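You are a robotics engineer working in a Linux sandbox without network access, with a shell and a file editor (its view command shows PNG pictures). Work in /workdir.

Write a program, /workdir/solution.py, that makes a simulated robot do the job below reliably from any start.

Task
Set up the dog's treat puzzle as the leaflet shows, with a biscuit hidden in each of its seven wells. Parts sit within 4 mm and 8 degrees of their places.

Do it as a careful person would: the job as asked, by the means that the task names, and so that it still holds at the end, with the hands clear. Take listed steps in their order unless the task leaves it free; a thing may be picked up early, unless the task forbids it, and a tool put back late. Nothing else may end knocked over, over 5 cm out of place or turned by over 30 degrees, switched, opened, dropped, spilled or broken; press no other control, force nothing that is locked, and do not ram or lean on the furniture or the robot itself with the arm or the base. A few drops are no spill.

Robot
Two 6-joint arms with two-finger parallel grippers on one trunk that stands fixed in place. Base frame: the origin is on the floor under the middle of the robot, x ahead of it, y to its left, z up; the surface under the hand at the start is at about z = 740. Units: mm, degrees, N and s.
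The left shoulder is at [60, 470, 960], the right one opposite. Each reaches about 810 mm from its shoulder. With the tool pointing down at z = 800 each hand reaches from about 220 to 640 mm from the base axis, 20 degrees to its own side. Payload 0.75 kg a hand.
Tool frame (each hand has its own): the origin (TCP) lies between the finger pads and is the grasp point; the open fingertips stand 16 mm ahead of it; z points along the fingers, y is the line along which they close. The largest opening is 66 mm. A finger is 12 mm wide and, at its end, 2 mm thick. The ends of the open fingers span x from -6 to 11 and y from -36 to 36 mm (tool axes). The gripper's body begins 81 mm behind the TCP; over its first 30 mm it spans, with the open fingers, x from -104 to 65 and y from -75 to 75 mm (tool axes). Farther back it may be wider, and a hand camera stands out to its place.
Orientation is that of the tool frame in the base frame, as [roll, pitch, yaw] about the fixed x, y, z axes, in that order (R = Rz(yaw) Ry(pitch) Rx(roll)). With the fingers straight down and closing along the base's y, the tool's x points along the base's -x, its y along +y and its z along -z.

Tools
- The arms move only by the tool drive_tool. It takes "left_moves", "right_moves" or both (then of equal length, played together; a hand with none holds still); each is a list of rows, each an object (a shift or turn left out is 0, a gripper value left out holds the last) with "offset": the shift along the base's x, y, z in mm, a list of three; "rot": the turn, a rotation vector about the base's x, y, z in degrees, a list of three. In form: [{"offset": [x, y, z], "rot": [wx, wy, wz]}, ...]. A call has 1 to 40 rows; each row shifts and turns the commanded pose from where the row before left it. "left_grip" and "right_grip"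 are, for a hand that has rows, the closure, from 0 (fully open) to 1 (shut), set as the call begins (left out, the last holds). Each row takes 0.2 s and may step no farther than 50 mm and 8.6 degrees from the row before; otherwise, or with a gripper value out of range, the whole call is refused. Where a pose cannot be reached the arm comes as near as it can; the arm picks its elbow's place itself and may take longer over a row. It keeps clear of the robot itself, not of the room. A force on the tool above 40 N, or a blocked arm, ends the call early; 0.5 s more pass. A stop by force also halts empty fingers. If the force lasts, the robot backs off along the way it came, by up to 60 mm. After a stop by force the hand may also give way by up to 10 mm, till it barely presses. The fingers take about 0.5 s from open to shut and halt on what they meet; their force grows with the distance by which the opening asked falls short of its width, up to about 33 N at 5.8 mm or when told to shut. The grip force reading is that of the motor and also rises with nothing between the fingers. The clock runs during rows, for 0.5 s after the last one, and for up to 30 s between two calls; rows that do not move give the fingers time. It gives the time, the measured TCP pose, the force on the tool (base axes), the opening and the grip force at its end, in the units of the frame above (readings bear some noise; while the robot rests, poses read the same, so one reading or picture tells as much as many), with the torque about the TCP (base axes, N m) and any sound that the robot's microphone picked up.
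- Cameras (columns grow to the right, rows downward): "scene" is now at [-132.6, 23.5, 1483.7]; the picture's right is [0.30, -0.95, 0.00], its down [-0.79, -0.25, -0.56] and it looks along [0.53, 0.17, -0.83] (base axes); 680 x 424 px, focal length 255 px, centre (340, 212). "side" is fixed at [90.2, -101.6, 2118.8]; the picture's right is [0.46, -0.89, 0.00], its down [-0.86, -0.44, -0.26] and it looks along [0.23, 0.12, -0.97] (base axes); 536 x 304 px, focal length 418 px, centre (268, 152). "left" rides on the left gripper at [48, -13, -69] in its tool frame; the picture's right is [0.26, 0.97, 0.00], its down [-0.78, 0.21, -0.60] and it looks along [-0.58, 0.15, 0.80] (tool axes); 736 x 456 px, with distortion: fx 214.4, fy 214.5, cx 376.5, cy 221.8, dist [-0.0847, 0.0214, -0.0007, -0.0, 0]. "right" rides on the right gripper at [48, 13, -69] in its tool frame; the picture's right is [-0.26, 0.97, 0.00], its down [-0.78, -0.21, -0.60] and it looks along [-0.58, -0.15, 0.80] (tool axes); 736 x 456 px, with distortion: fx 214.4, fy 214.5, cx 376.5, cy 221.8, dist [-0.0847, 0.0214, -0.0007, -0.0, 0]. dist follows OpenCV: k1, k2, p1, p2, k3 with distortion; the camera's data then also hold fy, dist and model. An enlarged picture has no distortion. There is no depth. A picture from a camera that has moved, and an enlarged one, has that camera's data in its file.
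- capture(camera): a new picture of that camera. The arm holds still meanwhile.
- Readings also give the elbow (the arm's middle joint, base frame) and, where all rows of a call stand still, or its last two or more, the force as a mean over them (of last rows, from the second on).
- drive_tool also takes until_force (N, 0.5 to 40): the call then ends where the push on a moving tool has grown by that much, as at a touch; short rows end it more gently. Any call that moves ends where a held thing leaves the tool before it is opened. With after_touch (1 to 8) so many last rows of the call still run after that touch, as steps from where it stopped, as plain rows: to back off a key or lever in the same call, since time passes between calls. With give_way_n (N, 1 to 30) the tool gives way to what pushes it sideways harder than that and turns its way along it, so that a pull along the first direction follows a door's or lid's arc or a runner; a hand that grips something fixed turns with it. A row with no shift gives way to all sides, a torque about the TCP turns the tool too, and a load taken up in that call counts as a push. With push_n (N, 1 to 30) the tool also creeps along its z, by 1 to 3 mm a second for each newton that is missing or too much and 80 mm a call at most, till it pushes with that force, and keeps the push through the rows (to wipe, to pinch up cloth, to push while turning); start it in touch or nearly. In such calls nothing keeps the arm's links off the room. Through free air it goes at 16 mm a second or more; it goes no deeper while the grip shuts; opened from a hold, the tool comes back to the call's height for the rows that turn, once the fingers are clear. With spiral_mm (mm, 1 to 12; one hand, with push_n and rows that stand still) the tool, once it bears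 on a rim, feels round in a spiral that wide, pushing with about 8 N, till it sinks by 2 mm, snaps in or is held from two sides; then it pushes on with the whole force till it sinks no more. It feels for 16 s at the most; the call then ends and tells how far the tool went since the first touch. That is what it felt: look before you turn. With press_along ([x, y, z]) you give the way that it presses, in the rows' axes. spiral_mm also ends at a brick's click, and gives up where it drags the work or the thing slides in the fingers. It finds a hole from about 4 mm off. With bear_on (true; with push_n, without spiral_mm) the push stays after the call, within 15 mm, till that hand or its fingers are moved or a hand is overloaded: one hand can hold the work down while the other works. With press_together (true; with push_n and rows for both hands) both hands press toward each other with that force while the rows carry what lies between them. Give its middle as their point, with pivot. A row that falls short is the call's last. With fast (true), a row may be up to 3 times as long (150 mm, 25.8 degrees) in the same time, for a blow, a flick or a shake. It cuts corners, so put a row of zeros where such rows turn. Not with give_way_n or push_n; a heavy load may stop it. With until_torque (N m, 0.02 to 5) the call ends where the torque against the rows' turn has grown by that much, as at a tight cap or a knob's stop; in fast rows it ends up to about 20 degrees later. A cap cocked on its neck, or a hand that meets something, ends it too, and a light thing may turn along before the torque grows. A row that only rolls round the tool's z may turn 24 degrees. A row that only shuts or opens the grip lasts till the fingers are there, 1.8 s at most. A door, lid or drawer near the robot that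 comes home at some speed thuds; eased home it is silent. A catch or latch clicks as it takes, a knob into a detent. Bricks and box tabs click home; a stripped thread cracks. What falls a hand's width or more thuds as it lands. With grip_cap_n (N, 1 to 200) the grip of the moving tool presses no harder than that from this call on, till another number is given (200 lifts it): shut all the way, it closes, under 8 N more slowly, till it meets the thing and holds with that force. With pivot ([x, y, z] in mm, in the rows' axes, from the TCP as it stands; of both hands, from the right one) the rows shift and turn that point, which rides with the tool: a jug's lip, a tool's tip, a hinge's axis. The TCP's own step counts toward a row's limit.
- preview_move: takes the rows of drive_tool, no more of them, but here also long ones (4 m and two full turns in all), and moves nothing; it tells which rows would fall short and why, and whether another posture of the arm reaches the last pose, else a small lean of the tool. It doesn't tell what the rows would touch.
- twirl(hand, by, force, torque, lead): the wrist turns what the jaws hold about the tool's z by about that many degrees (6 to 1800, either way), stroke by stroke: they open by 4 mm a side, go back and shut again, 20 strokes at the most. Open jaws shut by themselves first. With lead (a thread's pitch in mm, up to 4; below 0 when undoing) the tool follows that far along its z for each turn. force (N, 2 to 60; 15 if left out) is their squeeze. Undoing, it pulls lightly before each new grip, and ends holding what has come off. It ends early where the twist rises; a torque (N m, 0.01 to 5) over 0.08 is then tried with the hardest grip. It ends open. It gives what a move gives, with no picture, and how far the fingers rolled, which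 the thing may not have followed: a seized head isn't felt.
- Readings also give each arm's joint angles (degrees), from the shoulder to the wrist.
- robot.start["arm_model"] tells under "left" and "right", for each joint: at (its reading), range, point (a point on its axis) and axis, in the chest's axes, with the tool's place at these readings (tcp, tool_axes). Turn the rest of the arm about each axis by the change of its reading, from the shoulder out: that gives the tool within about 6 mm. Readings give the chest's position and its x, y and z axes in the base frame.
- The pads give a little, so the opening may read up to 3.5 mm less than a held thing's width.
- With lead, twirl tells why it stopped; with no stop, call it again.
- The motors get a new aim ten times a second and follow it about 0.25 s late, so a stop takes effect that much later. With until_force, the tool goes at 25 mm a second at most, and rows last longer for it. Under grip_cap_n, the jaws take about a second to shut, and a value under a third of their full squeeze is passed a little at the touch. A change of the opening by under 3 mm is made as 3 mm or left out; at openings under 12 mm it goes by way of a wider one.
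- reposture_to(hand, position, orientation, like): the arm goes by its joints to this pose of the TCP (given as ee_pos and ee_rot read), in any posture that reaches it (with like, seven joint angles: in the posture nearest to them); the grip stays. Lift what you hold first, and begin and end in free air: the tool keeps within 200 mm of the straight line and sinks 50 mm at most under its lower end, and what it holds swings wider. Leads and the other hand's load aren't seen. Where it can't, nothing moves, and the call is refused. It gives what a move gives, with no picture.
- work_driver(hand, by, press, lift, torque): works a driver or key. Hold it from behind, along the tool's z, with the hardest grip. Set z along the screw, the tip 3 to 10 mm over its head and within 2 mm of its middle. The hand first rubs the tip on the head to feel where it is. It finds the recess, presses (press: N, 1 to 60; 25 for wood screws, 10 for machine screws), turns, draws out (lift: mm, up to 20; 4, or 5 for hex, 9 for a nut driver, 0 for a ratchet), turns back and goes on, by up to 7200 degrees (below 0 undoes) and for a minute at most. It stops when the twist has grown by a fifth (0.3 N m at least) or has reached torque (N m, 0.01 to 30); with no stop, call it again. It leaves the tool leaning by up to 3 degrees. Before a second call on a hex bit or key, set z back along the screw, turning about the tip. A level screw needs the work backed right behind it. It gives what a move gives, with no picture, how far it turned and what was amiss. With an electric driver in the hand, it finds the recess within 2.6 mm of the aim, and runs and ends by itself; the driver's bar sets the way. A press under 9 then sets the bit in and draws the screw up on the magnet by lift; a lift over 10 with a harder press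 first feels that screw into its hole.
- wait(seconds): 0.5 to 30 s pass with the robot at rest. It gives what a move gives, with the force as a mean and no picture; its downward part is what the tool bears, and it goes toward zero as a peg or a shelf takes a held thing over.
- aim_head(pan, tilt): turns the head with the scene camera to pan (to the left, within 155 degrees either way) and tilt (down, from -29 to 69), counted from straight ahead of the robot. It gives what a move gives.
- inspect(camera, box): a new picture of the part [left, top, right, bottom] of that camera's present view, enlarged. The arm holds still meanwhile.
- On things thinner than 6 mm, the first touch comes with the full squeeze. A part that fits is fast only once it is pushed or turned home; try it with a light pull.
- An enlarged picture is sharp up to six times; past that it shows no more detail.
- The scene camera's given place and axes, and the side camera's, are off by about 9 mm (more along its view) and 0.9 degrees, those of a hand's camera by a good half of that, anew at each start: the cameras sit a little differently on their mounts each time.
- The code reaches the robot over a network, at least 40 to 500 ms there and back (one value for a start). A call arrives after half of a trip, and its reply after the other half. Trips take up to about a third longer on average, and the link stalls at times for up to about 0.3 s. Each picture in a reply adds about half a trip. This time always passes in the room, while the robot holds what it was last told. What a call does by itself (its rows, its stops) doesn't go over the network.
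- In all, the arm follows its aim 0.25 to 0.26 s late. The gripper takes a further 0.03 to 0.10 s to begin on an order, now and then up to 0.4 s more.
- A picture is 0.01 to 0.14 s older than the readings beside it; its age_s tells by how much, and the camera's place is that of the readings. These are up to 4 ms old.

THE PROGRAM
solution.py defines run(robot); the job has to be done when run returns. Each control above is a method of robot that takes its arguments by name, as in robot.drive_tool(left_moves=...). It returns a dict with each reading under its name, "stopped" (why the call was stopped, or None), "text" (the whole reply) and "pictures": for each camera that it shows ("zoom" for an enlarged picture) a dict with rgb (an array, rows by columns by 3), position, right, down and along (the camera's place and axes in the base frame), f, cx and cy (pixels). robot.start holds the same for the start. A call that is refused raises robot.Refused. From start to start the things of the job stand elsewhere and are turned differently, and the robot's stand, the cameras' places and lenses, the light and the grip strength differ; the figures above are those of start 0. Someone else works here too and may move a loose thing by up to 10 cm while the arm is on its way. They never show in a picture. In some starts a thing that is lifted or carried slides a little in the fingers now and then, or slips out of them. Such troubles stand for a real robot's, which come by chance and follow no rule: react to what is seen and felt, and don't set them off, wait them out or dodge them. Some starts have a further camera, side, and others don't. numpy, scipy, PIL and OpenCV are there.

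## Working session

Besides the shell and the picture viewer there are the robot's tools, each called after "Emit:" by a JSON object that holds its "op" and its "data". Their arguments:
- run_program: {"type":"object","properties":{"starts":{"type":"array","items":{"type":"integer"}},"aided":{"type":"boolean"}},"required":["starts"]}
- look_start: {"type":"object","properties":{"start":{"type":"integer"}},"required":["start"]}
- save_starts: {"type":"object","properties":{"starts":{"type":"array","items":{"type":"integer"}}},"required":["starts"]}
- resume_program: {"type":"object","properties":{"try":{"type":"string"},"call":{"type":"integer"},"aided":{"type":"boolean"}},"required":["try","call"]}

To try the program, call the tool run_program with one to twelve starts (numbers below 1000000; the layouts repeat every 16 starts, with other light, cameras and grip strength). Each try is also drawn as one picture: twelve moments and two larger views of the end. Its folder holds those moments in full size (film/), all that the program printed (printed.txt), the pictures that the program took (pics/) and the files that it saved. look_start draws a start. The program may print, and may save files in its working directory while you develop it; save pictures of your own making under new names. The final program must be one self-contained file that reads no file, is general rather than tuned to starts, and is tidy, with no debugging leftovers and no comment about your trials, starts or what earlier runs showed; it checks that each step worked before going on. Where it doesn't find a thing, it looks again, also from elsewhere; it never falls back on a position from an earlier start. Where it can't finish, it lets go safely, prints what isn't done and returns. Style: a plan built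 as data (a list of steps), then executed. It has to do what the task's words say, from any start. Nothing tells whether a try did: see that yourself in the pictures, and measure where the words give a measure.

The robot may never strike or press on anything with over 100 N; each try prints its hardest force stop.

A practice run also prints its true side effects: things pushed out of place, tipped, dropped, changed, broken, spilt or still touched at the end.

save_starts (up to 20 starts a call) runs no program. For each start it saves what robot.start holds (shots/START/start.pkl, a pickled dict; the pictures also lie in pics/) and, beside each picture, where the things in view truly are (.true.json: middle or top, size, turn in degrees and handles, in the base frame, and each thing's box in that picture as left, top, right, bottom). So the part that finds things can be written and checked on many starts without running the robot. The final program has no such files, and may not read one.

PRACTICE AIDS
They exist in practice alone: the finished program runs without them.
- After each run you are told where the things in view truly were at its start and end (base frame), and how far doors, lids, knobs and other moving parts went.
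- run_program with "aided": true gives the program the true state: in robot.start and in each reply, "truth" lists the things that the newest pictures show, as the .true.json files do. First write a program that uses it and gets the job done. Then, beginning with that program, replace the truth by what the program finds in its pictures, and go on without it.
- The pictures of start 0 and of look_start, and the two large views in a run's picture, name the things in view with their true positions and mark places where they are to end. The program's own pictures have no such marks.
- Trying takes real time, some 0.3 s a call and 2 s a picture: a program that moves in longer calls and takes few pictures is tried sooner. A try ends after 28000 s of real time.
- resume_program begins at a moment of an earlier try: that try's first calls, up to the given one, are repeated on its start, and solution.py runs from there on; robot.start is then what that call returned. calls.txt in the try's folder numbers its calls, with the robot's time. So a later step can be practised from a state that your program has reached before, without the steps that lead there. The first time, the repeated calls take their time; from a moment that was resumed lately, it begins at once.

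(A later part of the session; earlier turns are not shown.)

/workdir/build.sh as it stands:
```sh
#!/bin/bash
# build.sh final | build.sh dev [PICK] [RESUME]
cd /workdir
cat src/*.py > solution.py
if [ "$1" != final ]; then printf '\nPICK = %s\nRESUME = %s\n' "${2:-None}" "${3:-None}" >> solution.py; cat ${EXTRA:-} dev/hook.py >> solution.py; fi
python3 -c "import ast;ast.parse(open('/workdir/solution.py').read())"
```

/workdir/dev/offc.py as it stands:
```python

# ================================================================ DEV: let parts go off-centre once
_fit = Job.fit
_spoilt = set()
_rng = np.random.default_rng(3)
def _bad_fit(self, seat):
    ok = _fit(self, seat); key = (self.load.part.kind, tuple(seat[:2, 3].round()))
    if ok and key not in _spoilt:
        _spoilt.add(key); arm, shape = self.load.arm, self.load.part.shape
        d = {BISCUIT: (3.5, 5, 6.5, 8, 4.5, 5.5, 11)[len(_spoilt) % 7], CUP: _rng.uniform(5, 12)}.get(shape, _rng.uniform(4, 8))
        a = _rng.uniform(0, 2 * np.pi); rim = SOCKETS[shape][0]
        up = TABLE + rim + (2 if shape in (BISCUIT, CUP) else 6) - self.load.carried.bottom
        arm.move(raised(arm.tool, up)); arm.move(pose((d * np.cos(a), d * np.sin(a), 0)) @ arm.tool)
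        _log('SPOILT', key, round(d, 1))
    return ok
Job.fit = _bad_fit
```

```bash
cd /workdir; grep "STEP 7" runs/014_start*/dev.txt | awk -F: '!s[$1]++' | cut -c1-90; N=$(grep -m1 "STEP 7" runs/014_start9/dev.txt | sed -E 's/\[([0-9]+)\].*/\1/'); echo $N; EXTRA=dev/offc.py ./build.sh dev None "'/workdir/runs/014_start9/state$N.pkl'"
```

```text
runs/014_start10/dev.txt:[185] STEP 7 put blue to (80.3, -43.0) t 521 cpu 54 real 642
runs/014_start11/dev.txt:[183] STEP 7 put blue to (80.3, -43.0) t 452 cpu 50 real 570
runs/014_start12/dev.txt:[221] STEP 7 put blue to (80.3, -43.0) t 547 cpu 51 real 673
runs/014_start13/dev.txt:[159] STEP 7 put blue to (80.3, -43.0) t 403 cpu 40 real 510
runs/014_start14/dev.txt:[173] STEP 7 put blue to (80.3, -43.0) t 386 cpu 45 real 501
runs/014_start15/dev.txt:[148] STEP 7 put blue to (80.3, -43.0) t 350 cpu 38 real 466
runs/014_start8/dev.txt:[164] STEP 7 put blue to (80.3, -43.0) t 371 cpu 46 real 499
runs/014_start9/dev.txt:[152] STEP 7 put blue to (80.3, -43.0) t 404 cpu 40 real 495
152
```

Emit:
{"op": "resume_program", "data": {"try": "014_start9", "call": 152, "aided": true}}

```text
start 9: the program ran to its end; ended at 1226 s after 326 calls; force stops 0; side effects: none; picture: runs/022_start9/film.png
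truly, at the start (base frame, mm): dog puzzle board middle [450.0, -10.0, 759.0], turned -90.0 degrees; round dog biscuit middle [311.0, -122.0, 747.0], turned 156.0 degrees; round dog biscuit middle [491.0, -265.0, 754.0], turned 147.0 degrees; round dog biscuit middle [612.0, -189.0, 747.0], turned -6.0 degrees; round dog biscuit middle [284.0, -252.0, 747.0], turned -63.0 degrees; round dog biscuit middle [404.0, -291.0, 754.0], turned 90.0 degrees; round dog biscuit middle [431.0, -342.0, 754.0], turned 72.0 degrees; round dog biscuit middle [576.0, -71.0, 747.0], turned -153.0 degrees; blue sliding cover middle [421.0, 189.0, 760.0], turned -88.0 degrees; red sliding cover middle [457.0, 390.0, 753.0], turned 14.0 degrees; yellow sliding cover middle [315.0, -56.0, 753.0], turned -6.0 degrees; bone stop block middle [337.0, 425.0, 754.0], turned 86.0 degrees; green hiding cup middle [528.0, 320.0, 769.0], turned 102.0 degrees; orange hiding cup middle [276.0, 252.0, 768.0], turned 169.0 degrees; orange hiding cup middle [572.0, -460.0, 762.0], turned 26.0 degrees; green hiding cup middle [707.0, -286.0, 762.0], turned -21.0 degrees
truly, at the end (base frame, mm): dog puzzle board middle [450.0, -10.0, 759.0], turned -90.0 degrees; round dog biscuit middle [496.0, 87.0, 757.0], turned -170.0 degrees; round dog biscuit middle [405.0, 16.0, 757.0], turned 128.0 degrees; round dog biscuit middle [495.0, 21.0, 757.0], turned 15.0 degrees; round dog biscuit middle [494.0, -42.0, 757.0], turned -142.0 degrees; round dog biscuit middle [406.0, -38.0, 757.0], turned 70.0 degrees; round dog biscuit middle [406.0, 71.0, 757.0], turned 165.0 degrees; round dog biscuit middle [495.0, -107.0, 757.0], turned -122.0 degrees; blue sliding cover middle [406.0, 71.0, 781.0], turned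 -90.0 degrees; red sliding cover middle [406.0, 18.0, 781.0], turned -90.0 degrees; yellow sliding cover middle [408.0, -35.0, 781.0], turned -90.0 degrees; bone stop block middle [406.0, -92.0, 782.0], turned -90.0 degrees; green hiding cup middle [496.0, 87.0, 790.0], turned 63.0 degrees; orange hiding cup middle [496.0, 22.0, 790.0], turned -62.0 degrees; orange hiding cup middle [496.0, -43.0, 790.0], turned 39.0 degrees; green hiding cup middle [495.0, -106.0, 790.0], turned 6.0 degrees
Setback: a green part is not where it was
```

```bash
cd /workdir; grep "SPOILT\|SEAT\|SETBACK\|STEP\|FIT\|NOTE" runs/022_start9/dev.txt | cut -c1-130 | sed -E 's/np.float64//g; s/ +/ /g'
```

```text
[152] STEP 7 put blue to (80.3, -43.0) t 0 cpu 1 real 0
[166] SPOILT ('blue', ((80.0), (-43.0))) 4.9
[166] FIT blue True 7
[169] SEAT blue None
[169] STEP 7 put blue to (80.3, -43.0) t 448 cpu 5 real 48
[172] SEAT blue None
[172] SEAT blue None
[186] FIT blue True 8
[189] SEAT blue (array([ 81.8, -43.1]), 0)
[189] STEP 8 slide blue to (-81.0, -43.0) t 501 cpu 13 real 101
[195] SEAT blue (array([ 61.1, -42.8]), 0)
[197] SEAT blue (array([ 1.5, -42.8]), 0)
[199] SEAT blue (array([-58.7, -43. ]), 0)
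[201] SEAT blue (array([-79.2, -42.8]), 0)
[203] SEAT blue (array([-80. , -42.6]), 0)
[205] SEAT blue (array([-79.9, -42.6]), 0)
[207] SEAT blue (array([-80.9, -42.6]), 0)
[209] STEP 9 put red to (80.3, -43.0) t 543 cpu 19 real 164
[223] SPOILT ('red', ((80.0), (-43.0))) 4.4
[223] FIT red True 7
[226] SEAT red None
[226] STEP 9 put red to (80.3, -43.0) t 590 cpu 24 real 222
[229] SEAT red None
[229] SEAT red None
[238] FIT red True 5
[241] SEAT red (array([ 81.8, -42.9]), 0)
[241] STEP 10 slide red to (-27.8, -43.0) t 632 cpu 30 real 269
[247] SEAT red (array([ 62.2, -42.9]), 0)
[249] SEAT red (array([ 1.5, -42.7]), 0)
[251] SEAT red (array([-24.7, -42.6]), 0)
[253] SEAT red (array([-27.8, -42.9]), 0)
[255] STEP 11 put yellow to (80.3, -43.0) t 664 cpu 34 real 319
[270] SPOILT ('yellow', ((80.0), (-43.0))) 4.6
[270] FIT yellow True 7
[273] SEAT yellow None
[273] STEP 11 put yellow to (80.3, -43.0) t 709 cpu 40 real 370
[275] SEAT yellow None
[275] SEAT yellow None
[285] FIT yellow True 5
[288] SEAT yellow (array([ 81.1, -43.2]), 0)
[288] STEP 12 slide yellow to (25.2, -43.0) t 744 cpu 46 real 417
[294] SEAT yellow (array([ 62.2, -42.4]), 0)
[296] SEAT yellow (array([ 24.8, -42.1]), 0)
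[298] STEP 13 put bone to (80.3, -43.0) t 768 cpu 49 real 452
[311] STEP 13 put bone to (80.3, -43.0) t 806 cpu 51 real 491
[325] SPOILT ('bone', ((80.0), (-43.0))) 5.6
[325] FIT bone True 7
[328] SEAT bone None
[328] STEP 13 put bone to (80.3, -43.0) t 854 cpu 55 real 551
[330] SEAT bone None
[330] SEAT bone None
[338] FIT bone True 4
[341] SEAT bone (array([ 81.8, -43.3]), 0)
[341] STEP 14 put green to (-96.0, 46.0) t 883 cpu 61 real 593
[357] SPOILT ('green', ((-96.0), (46.0))) 8.0
[357] FIT green True 8
[360] SEAT green None
[360] STEP 14 put green to (-96.0, 46.0) t 930 cpu 65 real 663
[362] SEAT green None
[362] SEAT green None
[371] FIT green True 5
[374] SEAT green (array([-95.9, 45.7]), 0)
[374] STEP 15 put orange to (-32.0, 46.0) t 964 cpu 71 real 711
[390] SPOILT ('orange', ((-32.0), (46.0))) 11.7
[390] FIT orange True 9
[393] SEAT orange (array([-32.1, 45.6]), 0)
[393] STEP 16 put orange to (32.0, 46.0) t 1014 cpu 75 real 779
[408] SPOILT ('orange', ((32.0), (46.0))) 9.9
[408] FIT orange True 8
[411] SEAT orange None
[411] STEP 16 put orange to (32.0, 46.0) t 1062 cpu 79 real 846
[413] SEAT orange None
[413] SEAT orange None
[423] FIT orange True 5
[426] SEAT orange (array([32. , 45.8]), 0)
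[426] STEP 17 put green to (96.0, 46.0) t 1099 cpu 86 real 901
[439] SPOILT ('green', ((96.0), (46.0))) 11.8
[439] FIT green True 7
[442] SEAT green None
[442] STEP 17 put green to (96.0, 46.0) t 1138 cpu 90 real 969
[444] SEAT green None
[444] SETBACK a green part is not where it was
[444] NOTE failure
[457] STEP 17 put green to (96.0, 46.0) t 1169 cpu 100 real 1012
[459] SEAT green None
[459] SEAT green None
[471] FIT green True 8
[474] SEAT green (array([96. , 44.2]), 0)
```

```bash
cd /workdir && rm -rf old/src_v4 && cp -r src old/src_v4 && ./build.sh final && python3 -m pyflakes solution.py 2>&1 | head; wc -l solution.py; df -h /workdir | tail -1
```

```text
python3.13: No module named pyflakes
1811 solution.py
/dev/vda        252G  4.5G   77G   6% /
```

Emit:
{"op": "run_program", "data": {"starts": [100,101,102,103,104,105]}}

```text
start 100: the program ran to its end; ended at 986 s after 405 calls; force stops 0; side effects: none; picture: runs/023_start100/film.png
truly, at the start (base frame, mm): dog puzzle board middle [561.0, -120.0, 759.0], turned -91.0 degrees; round dog biscuit middle [456.0, -577.0, 747.0], turned 113.0 degrees; round dog biscuit middle [631.0, -626.0, 747.0], turned -8.0 degrees; round dog biscuit middle [446.0, -357.0, 754.0], turned -34.0 degrees; round dog biscuit middle [408.0, -163.0, 747.0], turned -165.0 degrees; round dog biscuit middle [502.0, -380.0, 754.0], turned 90.0 degrees; round dog biscuit middle [648.0, -286.0, 754.0], turned 116.0 degrees; round dog biscuit middle [474.0, -488.0, 752.0], turned 84.0 degrees; blue sliding cover middle [725.0, 203.0, 753.0], turned 13.0 degrees; red sliding cover middle [587.0, 82.0, 760.0], turned -3.0 degrees; yellow sliding cover middle [421.0, 98.0, 760.0], turned 29.0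 degrees; bone stop block middle [540.0, 195.0, 761.0], turned -90.0 degrees; green hiding cup middle [623.0, 310.0, 762.0], turned 159.0 degrees; orange hiding cup middle [479.0, 321.0, 762.0], turned 21.0 degrees; orange hiding cup middle [385.0, -349.0, 762.0], turned 89.0 degrees; green hiding cup middle [655.0, -458.0, 769.0], turned -61.0 degrees
truly, at the end (base frame, mm): dog puzzle board middle [561.0, -120.0, 759.0], turned -91.0 degrees; round dog biscuit middle [605.0, -217.0, 757.0], turned 171.0 degrees; round dog biscuit middle [518.0, -39.0, 757.0], turned 21.0 degrees; round dog biscuit middle [606.0, -154.0, 757.0], turned 25.0 degrees; round dog biscuit middle [518.0, -147.0, 757.0], turned 88.0 degrees; round dog biscuit middle [607.0, -89.0, 757.0], turned 126.0 degrees; round dog biscuit middle [609.0, -25.0, 757.0], turned -152.0 degrees; blue sliding cover middle [519.0, -38.0, 781.0], turned -91.0 degrees; red sliding cover middle [518.0, -91.0, 781.0], turned -91.0 degrees; yellow sliding cover middle [519.0, -144.0, 781.0], turned -91.0 degrees; bone stop block middle [516.0, -201.0, 782.0], turned 89.0 degrees; green hiding cup middle [606.0, -216.0, 790.0], turned 105.0 degrees; orange hiding cup middle [607.0, -153.0, 790.0], turned -31.0 degrees; orange hiding cup middle [609.0, -89.0, 790.0], turned 174.0 degrees; green hiding cup middle [609.0, -26.0, 790.0], turned -61.0 degrees; biscuit mat middle [540.0, -380.0, 743.0], turned -90.0 degrees
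Setback: stopped in row 7 (right hand): the held thing left the tool; the commanded pose is now the measured one

start 101: the program ran to its end; ended at 938 s after 376 calls; force stops 0; side effects: none; picture: runs/023_start101/film.png
truly, at the start (base frame, mm): dog puzzle board middle [500.0, 90.0, 759.0], turned -90.0 degrees; round dog biscuit middle [592.0, -189.0, 754.0], turned 67.0 degrees; round dog biscuit middle [394.0, -401.0, 747.0], turned 98.0 degrees; round dog biscuit middle [492.0, -126.0, 754.0], turned 92.0 degrees; round dog biscuit middle [401.0, -92.0, 754.0], turned -165.0 degrees; round dog biscuit middle [452.0, -180.0, 754.0], turned 90.0 degrees; round dog biscuit middle [570.0, -133.0, 754.0], turned 62.0 degrees; round dog biscuit middle [342.0, -21.0, 747.0], turned -18.0 degrees; blue sliding cover middle [668.0, 268.0, 753.0], turned 98.0 degrees; red sliding cover middle [564.0, 295.0, 760.0], turned -28.0 degrees; yellow sliding cover middle [360.0, 58.0, 753.0], turned -27.0 degrees; bone stop block middle [583.0, 473.0, 758.0], turned 82.0 degrees; green hiding cup middle [389.0, 529.0, 762.0], turned -150.0 degrees; orange hiding cup middle [351.0, 172.0, 762.0], turned -58.0 degrees; orange hiding cup middle [478.0, -354.0, 762.0], turned -61.0 degrees; green hiding cup middle [719.0, -382.0, 762.0], turned -75.0 degrees
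truly, at the end (base frame, mm): dog puzzle board middle [500.0, 90.0, 759.0], turned -90.0 degrees; round dog biscuit middle [545.0, -6.0, 757.0], turned 55.0 degrees; round dog biscuit middle [457.0, 63.0, 757.0], turned -167.0 degrees; round dog biscuit middle [545.0, 123.0, 757.0], turned 132.0 degrees; round dog biscuit middle [456.0, 172.0, 757.0], turned -95.0 degrees; round dog biscuit middle [457.0, 118.0, 757.0], turned 159.0 degrees; round dog biscuit middle [546.0, 59.0, 757.0], turned 105.0 degrees; round dog biscuit middle [545.0, 187.0, 757.0], turned 11.0 degrees; blue sliding cover middle [458.0, 172.0, 781.0], turned 90.0 degrees; red sliding cover middle [458.0, 119.0, 781.0], turned -90.0 degrees; yellow sliding cover middle [458.0, 66.0, 781.0], turned -90.0 degrees; bone stop block middle [456.0, 10.0, 782.0], turned 90.0 degrees; green hiding cup middle [545.0, 186.0, 790.0], turned 166.0 degrees; orange hiding cup middle [545.0, 123.0, 790.0], turned -57.0 degrees; orange hiding cup middle [546.0, 58.0, 790.0], turned -17.0 degrees; green hiding cup middle [546.0, -6.0, 790.0], turned -43.0 degrees

start 102: the program ran to its end; ended at 988 s after 409 calls; force stops 0; side effects: none; picture: runs/023_start102/film.png
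truly, at the start (base frame, mm): dog puzzle board middle [474.0, -19.0, 759.0], turned -86.0 degrees; round dog biscuit middle [329.0, -375.0, 754.0], turned 59.0 degrees; round dog biscuit middle [605.0, -497.0, 747.0], turned 166.0 degrees; round dog biscuit middle [336.0, -467.0, 747.0], turned -31.0 degrees; round dog biscuit middle [324.0, -82.0, 747.0], turned 8.0 degrees; round dog biscuit middle [402.0, -280.0, 754.0], turned 90.0 degrees; round dog biscuit middle [275.0, -392.0, 747.0], turned 76.0 degrees; round dog biscuit middle [534.0, -476.0, 747.0], turned 98.0 degrees; blue sliding cover middle [318.0, 432.0, 753.0], turned 76.0 degrees; red sliding cover middle [319.0, 73.0, 753.0], turned -9.0 degrees; yellow sliding cover middle [350.0, 174.0, 760.0], turned -67.0 degrees; bone stop block middle [542.0, 254.0, 761.0], turned 129.0 degrees; green hiding cup middle [682.0, 463.0, 762.0], turned 117.0 degrees; orange hiding cup middle [441.0, 209.0, 769.0], turned -115.0 degrees; orange hiding cup middle [332.0, -298.0, 769.0], turned -24.0 degrees; green hiding cup middle [461.0, -227.0, 769.0], turned 16.0 degrees
truly, at the end (base frame, mm): dog puzzle board middle [474.0, -19.0, 759.0], turned -86.0 degrees; round dog biscuit middle [524.0, -49.0, 757.0], turned 165.0 degrees; round dog biscuit middle [517.0, 15.0, 757.0], turned 168.0 degrees; round dog biscuit middle [432.0, -50.0, 757.0], turned -11.0 degrees; round dog biscuit middle [514.0, 80.0, 757.0], turned 23.0 degrees; round dog biscuit middle [424.0, 59.0, 757.0], turned 174.0 degrees; round dog biscuit middle [527.0, -112.0, 757.0], turned -151.0 degrees; blue sliding cover middle [424.0, 59.0, 781.0], turned 94.0 degrees; red sliding cover middle [429.0, 6.0, 781.0], turned -86.0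 degrees; yellow sliding cover middle [434.0, -47.0, 781.0], turned -86.0 degrees; bone stop block middle [436.0, -104.0, 782.0], turned -86.0 degrees; green hiding cup middle [513.0, 80.0, 790.0], turned 81.0 degrees; orange hiding cup middle [517.0, 16.0, 790.0], turned -89.0 degrees; orange hiding cup middle [522.0, -48.0, 790.0], turned 52.0 degrees; green hiding cup middle [527.0, -113.0, 790.0], turned 20.0 degrees; biscuit mat middle [440.0, -280.0, 743.0], turned -90.0 degrees
Setback: a biscuit part is not where it was

start 103: the program ran to its end; ended at 878 s after 353 calls; force stops 0; side effects: none; picture: runs/023_start103/film.png
truly, at the start (base frame, mm): dog puzzle board middle [439.0, -5.0, 759.0], turned -97.0 degrees; round dog biscuit middle [283.0, -202.0, 747.0], turned -122.0 degrees; round dog biscuit middle [289.0, -37.0, 747.0], turned 57.0 degrees; round dog biscuit middle [579.0, -186.0, 751.0], turned -159.0 degrees; round dog biscuit middle [562.0, -337.0, 754.0], turned 34.0 degrees; round dog biscuit middle [402.0, -280.0, 754.0], turned 90.0 degrees; round dog biscuit middle [296.0, -101.0, 747.0], turned -88.0 degrees; round dog biscuit middle [487.0, -507.0, 747.0], turned 160.0 degrees; blue sliding cover middle [440.0, 205.0, 760.0], turned -90.0 degrees; red sliding cover middle [380.0, 469.0, 753.0], turned 88.0 degrees; yellow sliding cover middle [522.0, 215.0, 760.0], turned 78.0 degrees; bone stop block middle [440.0, 295.0, 761.0], turned -90.0 degrees; green hiding cup middle [705.0, 231.0, 762.0], turned -3.0 degrees; orange hiding cup middle [597.0, 53.0, 762.0], turned -75.0 degrees; orange hiding cup middle [341.0, -431.0, 762.0], turned 58.0 degrees; green hiding cup middle [585.0, -83.0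, 762.0], turned -9.0 degrees
truly, at the end (base frame, mm): dog puzzle board middle [439.0, -5.0, 759.0], turned -97.0 degrees; round dog biscuit middle [479.0, -43.0, 757.0], turned -102.0 degrees; round dog biscuit middle [496.0, 85.0, 757.0], turned 89.0 degrees; round dog biscuit middle [474.0, -106.0, 757.0], turned -131.0 degrees; round dog biscuit middle [488.0, 20.0, 757.0], turned 95.0 degrees; round dog biscuit middle [392.0, -28.0, 757.0], turned 60.0 degrees; round dog biscuit middle [407.0, 80.0, 757.0], turned -52.0 degrees; round dog biscuit middle [399.0, 26.0, 757.0], turned -177.0 degrees; blue sliding cover middle [407.0, 82.0, 781.0], turned -97.0 degrees; red sliding cover middle [399.0, 29.0, 781.0], turned 83.0 degrees; yellow sliding cover middle [392.0, -23.0, 781.0], turned 83.0 degrees; bone stop block middle [386.0, -81.0, 782.0], turned 83.0 degrees; green hiding cup middle [472.0, -106.0, 790.0], turned -24.0 degrees; orange hiding cup middle [480.0, -42.0, 790.0], turned -92.0 degrees; orange hiding cup middle [488.0, 20.0, 790.0], turned -176.0 degrees; green hiding cup middle [496.0, 84.0, 790.0], turned 24.0 degrees
Setback: stopped in row 9 (right hand): the held thing left the tool; the commanded pose is now the measured one

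start 104: the program ran to its end; ended at 841 s after 355 calls; force stops 0; side effects: none; picture: runs/023_start104/film.png
truly, at the start (base frame, mm): dog puzzle board middle [450.0, -10.0, 759.0], turned -90.0 degrees; round dog biscuit middle [393.0, -462.0, 747.0], turned -167.0 degrees; round dog biscuit middle [306.0, -39.0, 747.0], turned -2.0 degrees; round dog biscuit middle [285.0, -249.0, 747.0], turned -138.0 degrees; round dog biscuit middle [597.0, -501.0, 747.0], turned 177.0 degrees; round dog biscuit middle [402.0, -280.0, 754.0], turned 90.0 degrees; round dog biscuit middle [669.0, -330.0, 747.0], turned -38.0 degrees; round dog biscuit middle [314.0, -89.0, 747.0], turned -179.0 degrees; blue sliding cover middle [485.0, 234.0, 760.0], turned 74.0 degrees; red sliding cover middle [338.0, 206.0, 760.0], turned 76.0 degrees; yellow sliding cover middle [304.0, 89.0, 753.0], turned -19.0 degrees; bone stop block middle [455.0, 504.0, 754.0], turned -96.0 degrees; green hiding cup middle [589.0, 57.0, 762.0], turned -119.0 degrees; orange hiding cup middle [593.0, -70.0, 762.0], turned -101.0 degrees; orange hiding cup middle [477.0, -322.0, 769.0], turned 3.0 degrees; green hiding cup middle [523.0, -216.0, 769.0], turned 155.0 degrees
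truly, at the end (base frame, mm): dog puzzle board middle [450.0, -10.0, 759.0], turned -90.0 degrees; round dog biscuit middle [495.0, -42.0, 757.0], turned -64.0 degrees; round dog biscuit middle [497.0, 86.0, 757.0], turned 17.0 degrees; round dog biscuit middle [495.0, -105.0, 757.0], turned -129.0 degrees; round dog biscuit middle [405.0, 17.0, 757.0], turned -175.0 degrees; round dog biscuit middle [406.0, -38.0, 757.0], turned 67.0 degrees; round dog biscuit middle [495.0, 21.0, 757.0], turned 1.0 degrees; round dog biscuit middle [406.0, 71.0, 757.0], turned -123.0 degrees; blue sliding cover middle [406.0, 72.0, 781.0], turned 90.0 degrees; red sliding cover middle [406.0, 19.0, 781.0], turned 90.0 degrees; yellow sliding cover middle [408.0, -34.0, 781.0], turned -90.0 degrees; bone stop block middle [406.0, -91.0, 782.0], turned 90.0 degrees; green hiding cup middle [495.0, 86.0, 790.0], turned -99.0 degrees; orange hiding cup middle [496.0, 21.0, 790.0], turned -91.0 degrees; orange hiding cup middle [496.0, -42.0, 790.0], turned 24.0 degrees; green hiding cup middle [496.0, -107.0, 790.0], turned 165.0 degrees

start 105: the program ran to its end; ended at 878 s after 350 calls; force stops 0; side effects: none; picture: runs/023_start105/film.png
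truly, at the start (base frame, mm): dog puzzle board middle [450.0, -10.0, 759.0], turned -90.0 degrees; round dog biscuit middle [311.0, -122.0, 747.0], turned 156.0 degrees; round dog biscuit middle [491.0, -265.0, 754.0], turned 147.0 degrees; round dog biscuit middle [612.0, -189.0, 747.0], turned -6.0 degrees; round dog biscuit middle [284.0, -252.0, 747.0], turned -63.0 degrees; round dog biscuit middle [404.0, -291.0, 754.0], turned 90.0 degrees; round dog biscuit middle [431.0, -342.0, 754.0], turned 72.0 degrees; round dog biscuit middle [576.0, -71.0, 747.0], turned -153.0 degrees; blue sliding cover middle [421.0, 189.0, 760.0], turned -88.0 degrees; red sliding cover middle [457.0, 390.0, 753.0], turned 14.0 degrees; yellow sliding cover middle [315.0, -56.0, 753.0], turned -6.0 degrees; bone stop block middle [337.0, 425.0, 754.0], turned 86.0 degrees; green hiding cup middle [528.0, 320.0, 769.0], turned 102.0 degrees; orange hiding cup middle [276.0, 252.0, 768.0], turned 169.0 degrees; orange hiding cup middle [572.0, -460.0, 762.0], turned 26.0 degrees; green hiding cup middle [707.0, -286.0, 762.0], turned -21.0 degrees
truly, at the end (base frame, mm): dog puzzle board middle [450.0, -10.0, 759.0], turned -90.0 degrees; round dog biscuit middle [496.0, 87.0, 757.0], turned -171.0 degrees; round dog biscuit middle [406.0, 16.0, 757.0], turned 138.0 degrees; round dog biscuit middle [495.0, 22.0, 757.0], turned 5.0 degrees; round dog biscuit middle [495.0, -43.0, 757.0], turned -13.0 degrees; round dog biscuit middle [406.0, 72.0, 757.0], turned 171.0 degrees; round dog biscuit middle [406.0, -38.0, 757.0], turned 63.0 degrees; round dog biscuit middle [496.0, -107.0, 757.0], turned -124.0 degrees; blue sliding cover middle [408.0, 72.0, 781.0], turned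 -90.0 degrees; red sliding cover middle [406.0, 19.0, 781.0], turned -90.0 degrees; yellow sliding cover middle [408.0, -34.0, 781.0], turned -90.0 degrees; bone stop block middle [406.0, -92.0, 782.0], turned -90.0 degrees; green hiding cup middle [496.0, 86.0, 790.0], turned 82.0 degrees; orange hiding cup middle [496.0, 22.0, 790.0], turned -78.0 degrees; orange hiding cup middle [496.0, -43.0, 790.0], turned 67.0 degrees; green hiding cup middle [496.0, -107.0, 790.0], turned 19.0 degrees
```

```bash
cd /workdir; ls runs/023_start100 runs/023_start100/film; ls runs/023_start100/pics | grep -c png;  ls runs/023_start100/pics | grep png | tr '\n' ' ' | cut -c1-1800
```

```text
runs/023_start100:
calls.txt
film
film.png
pics
printed.txt
solution.py

runs/023_start100/film:
00_0s.png
01_30s.png
02_72s.png
03_125s.png
04_181s.png
05_255s.png
06_366s.png
07_517s.png
08_725s.png
09_774s.png
10_911s.png
11_986s.png
137
000_left.png 000_right.png 000_scene.png 000_side.png 005_scene.png 006_zoom.png 008_scene.png 009_zoom.png 010_zoom.png 011_zoom.png 015_left.png 018_left.png 021_left.png 024_left.png 029_right.png 032_right.png 035_right.png 038_right.png 041_right.png 043_right.png 050_right.png 054_right.png 057_right.png 060_right.png 062_right.png 069_right.png 071_right.png 073_right.png 077_right.png 080_right.png 082_right.png 087_right.png 091_right.png 094_right.png 097_right.png 099_right.png 104_right.png 108_right.png 112_right.png 114_right.png 116_right.png 122_right.png 124_right.png 127_right.png 130_right.png 132_right.png 135_right.png 139_right.png 143_right.png 146_right.png 148_right.png 151_right.png 155_right.png 159_right.png 162_right.png 166_left.png 168_left.png 176_left.png 185_right.png 187_right.png 192_right.png 196_right.png 199_right.png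 201_right.png 205_right.png 207_right.png 210_right.png 212_right.png 214_right.png 220_left.png 222_left.png 226_left.png 234_right.png 236_right.png 241_right.png 245_right.png 248_right.png 250_right.png 254_right.png 256_right.png 258_right.png 264_left.png 266_left.png 273_left.png 280_right.png 282_right.png 287_right.png 290_right.png 293_right.png 295_right.png 299_right.png 302_right.png 304_right.png 309_left.png 311_left.png 317_left.png 324_right.png 326_right.png 332_right.png 335_right.png 338_right.png 340_right.png 342_right.png 354_scene.png 355_zoom.png 357_scene.png 358_zoom.png 359_zoom.png 360_zoom.png 362_right.png 364_right.png 368_right.png 372_right.png 376_right.png 378_right.png 381_right.png 386_right.png 390_right.png 393_right.png 396_left.png 398_left.png 402_left.png 410_right.png 412_right.png 416_right.png 419_right.png 422_right.png 426_left.png 428_left.png 432_left.png 439_right.pn
```

View /workdir/runs/023_start102/film.png

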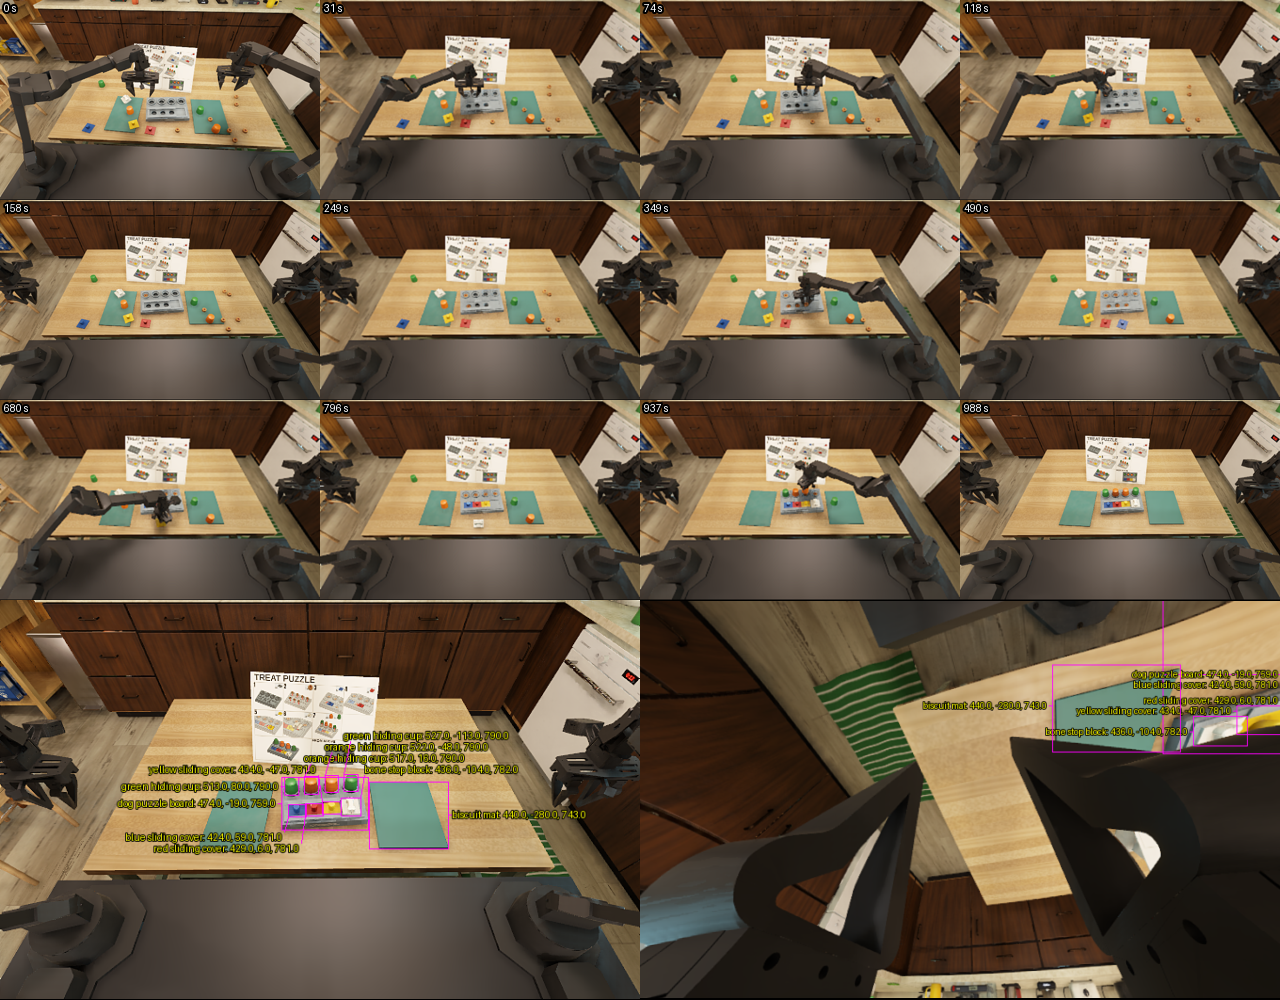

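```bash
cd /workdir && cat > dev/strip.py <<'EOF'
"""strip.py RUN n1 n2 ... (picture numbers) or RUN a-b:step -> pics/m1.png"""
import sys,glob,os,cv2,numpy as np
ims=[]
for a in sys.argv[1:]:
    if 'start' in a: fs=sorted(glob.glob(f'/workdir/runs/{a}/pics/*.png')); continue
    if '-' in a:
        r,_,st=a.partition(':'); lo,hi=map(int,r.split('-')); sel=[f for f in fs if lo<=int(os.path.basename(f).split('_')[0])<=hi][::int(st or 1)]
    else: sel=[min(fs,key=lambda f:abs(int(os.path.basename(f).split('_')[0])-int(a)))]
    for f in sel:
        im=cv2.imread(f); im=im if 'zoom' in f or 'scene' in f else im[20:330,130:630]
        im=cv2.resize(im,(320,200),interpolation=cv2.INTER_AREA); cv2.putText(im,os.path.basename(f)[:-4],(4,14),0,.5,(0,255,255),1); ims.append(im)
ims+=[ims[0]*0]*(-len(ims)%4)
cv2.imwrite('/workdir/pics/m1.png',np.vstack([np.hstack(ims[k:k+4]) for k in range(0,len(ims),4)]))
EOF
ls runs/023_start102/pics | grep png | sed 's/.png//' | tr '\n' ' ' | cut -c600-1300; python3 dev/strip.py 023_start100 162 192 199 205 207 210 023_start102 225-275:3
```

```text
right 190_right 192_right 199_right 202_right 204_right 208_right 212_left 215_left 219_left 227_right 229_right 234_right 241_right 243_right 246_right 249_right 252_right 255_right 258_right 262_right 264_right 266_right 268_right 270_right 272_right 274_right 279_right 281_right 287_right 290_right 294_right 296_right 301_right 303_right 305_right 307_right 309_right 311_right 317_left 319_left 325_left 333_right 335_right 339_right 343_right 346_right 348_right 352_right 354_right 356_right 362_left 364_left 369_left 377_right 379_right 383_right 386_right 389_right 393_left 395_left 400_left 403_left 406_left 408_left 410_left 415_left 419_left 422_left 425_right 427_right 433_right 436_
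```

View /workdir/pics/m1.png

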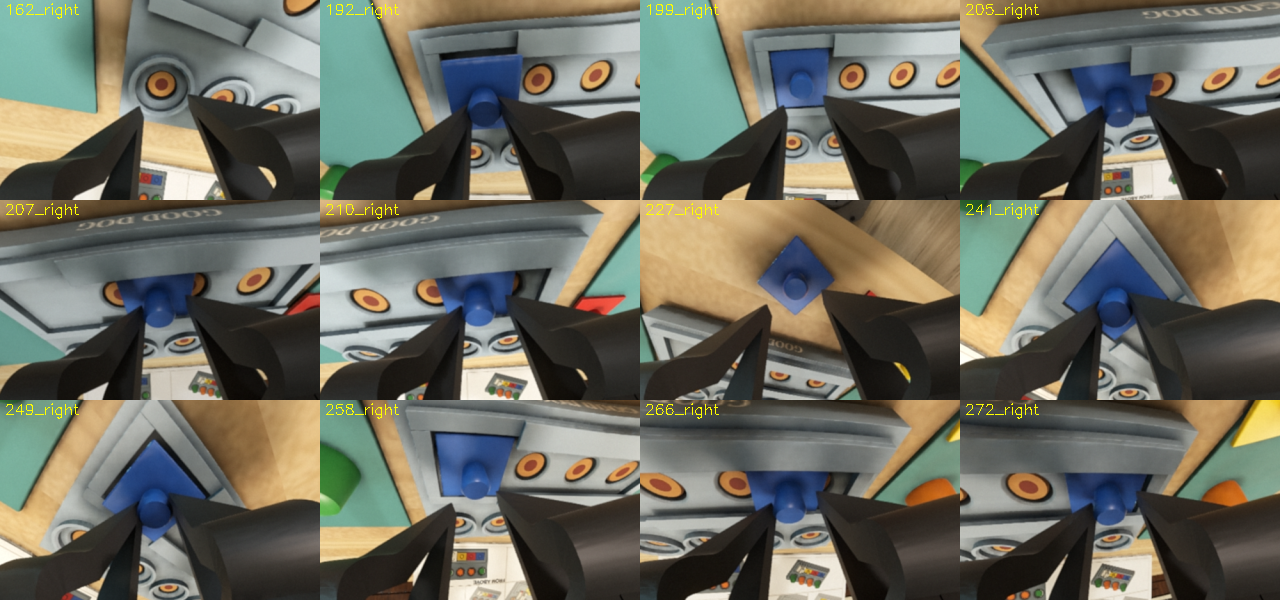

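```bash
cd /workdir; cmp solution.py runs/023_start100/solution.py && echo same
```

```text
same
```

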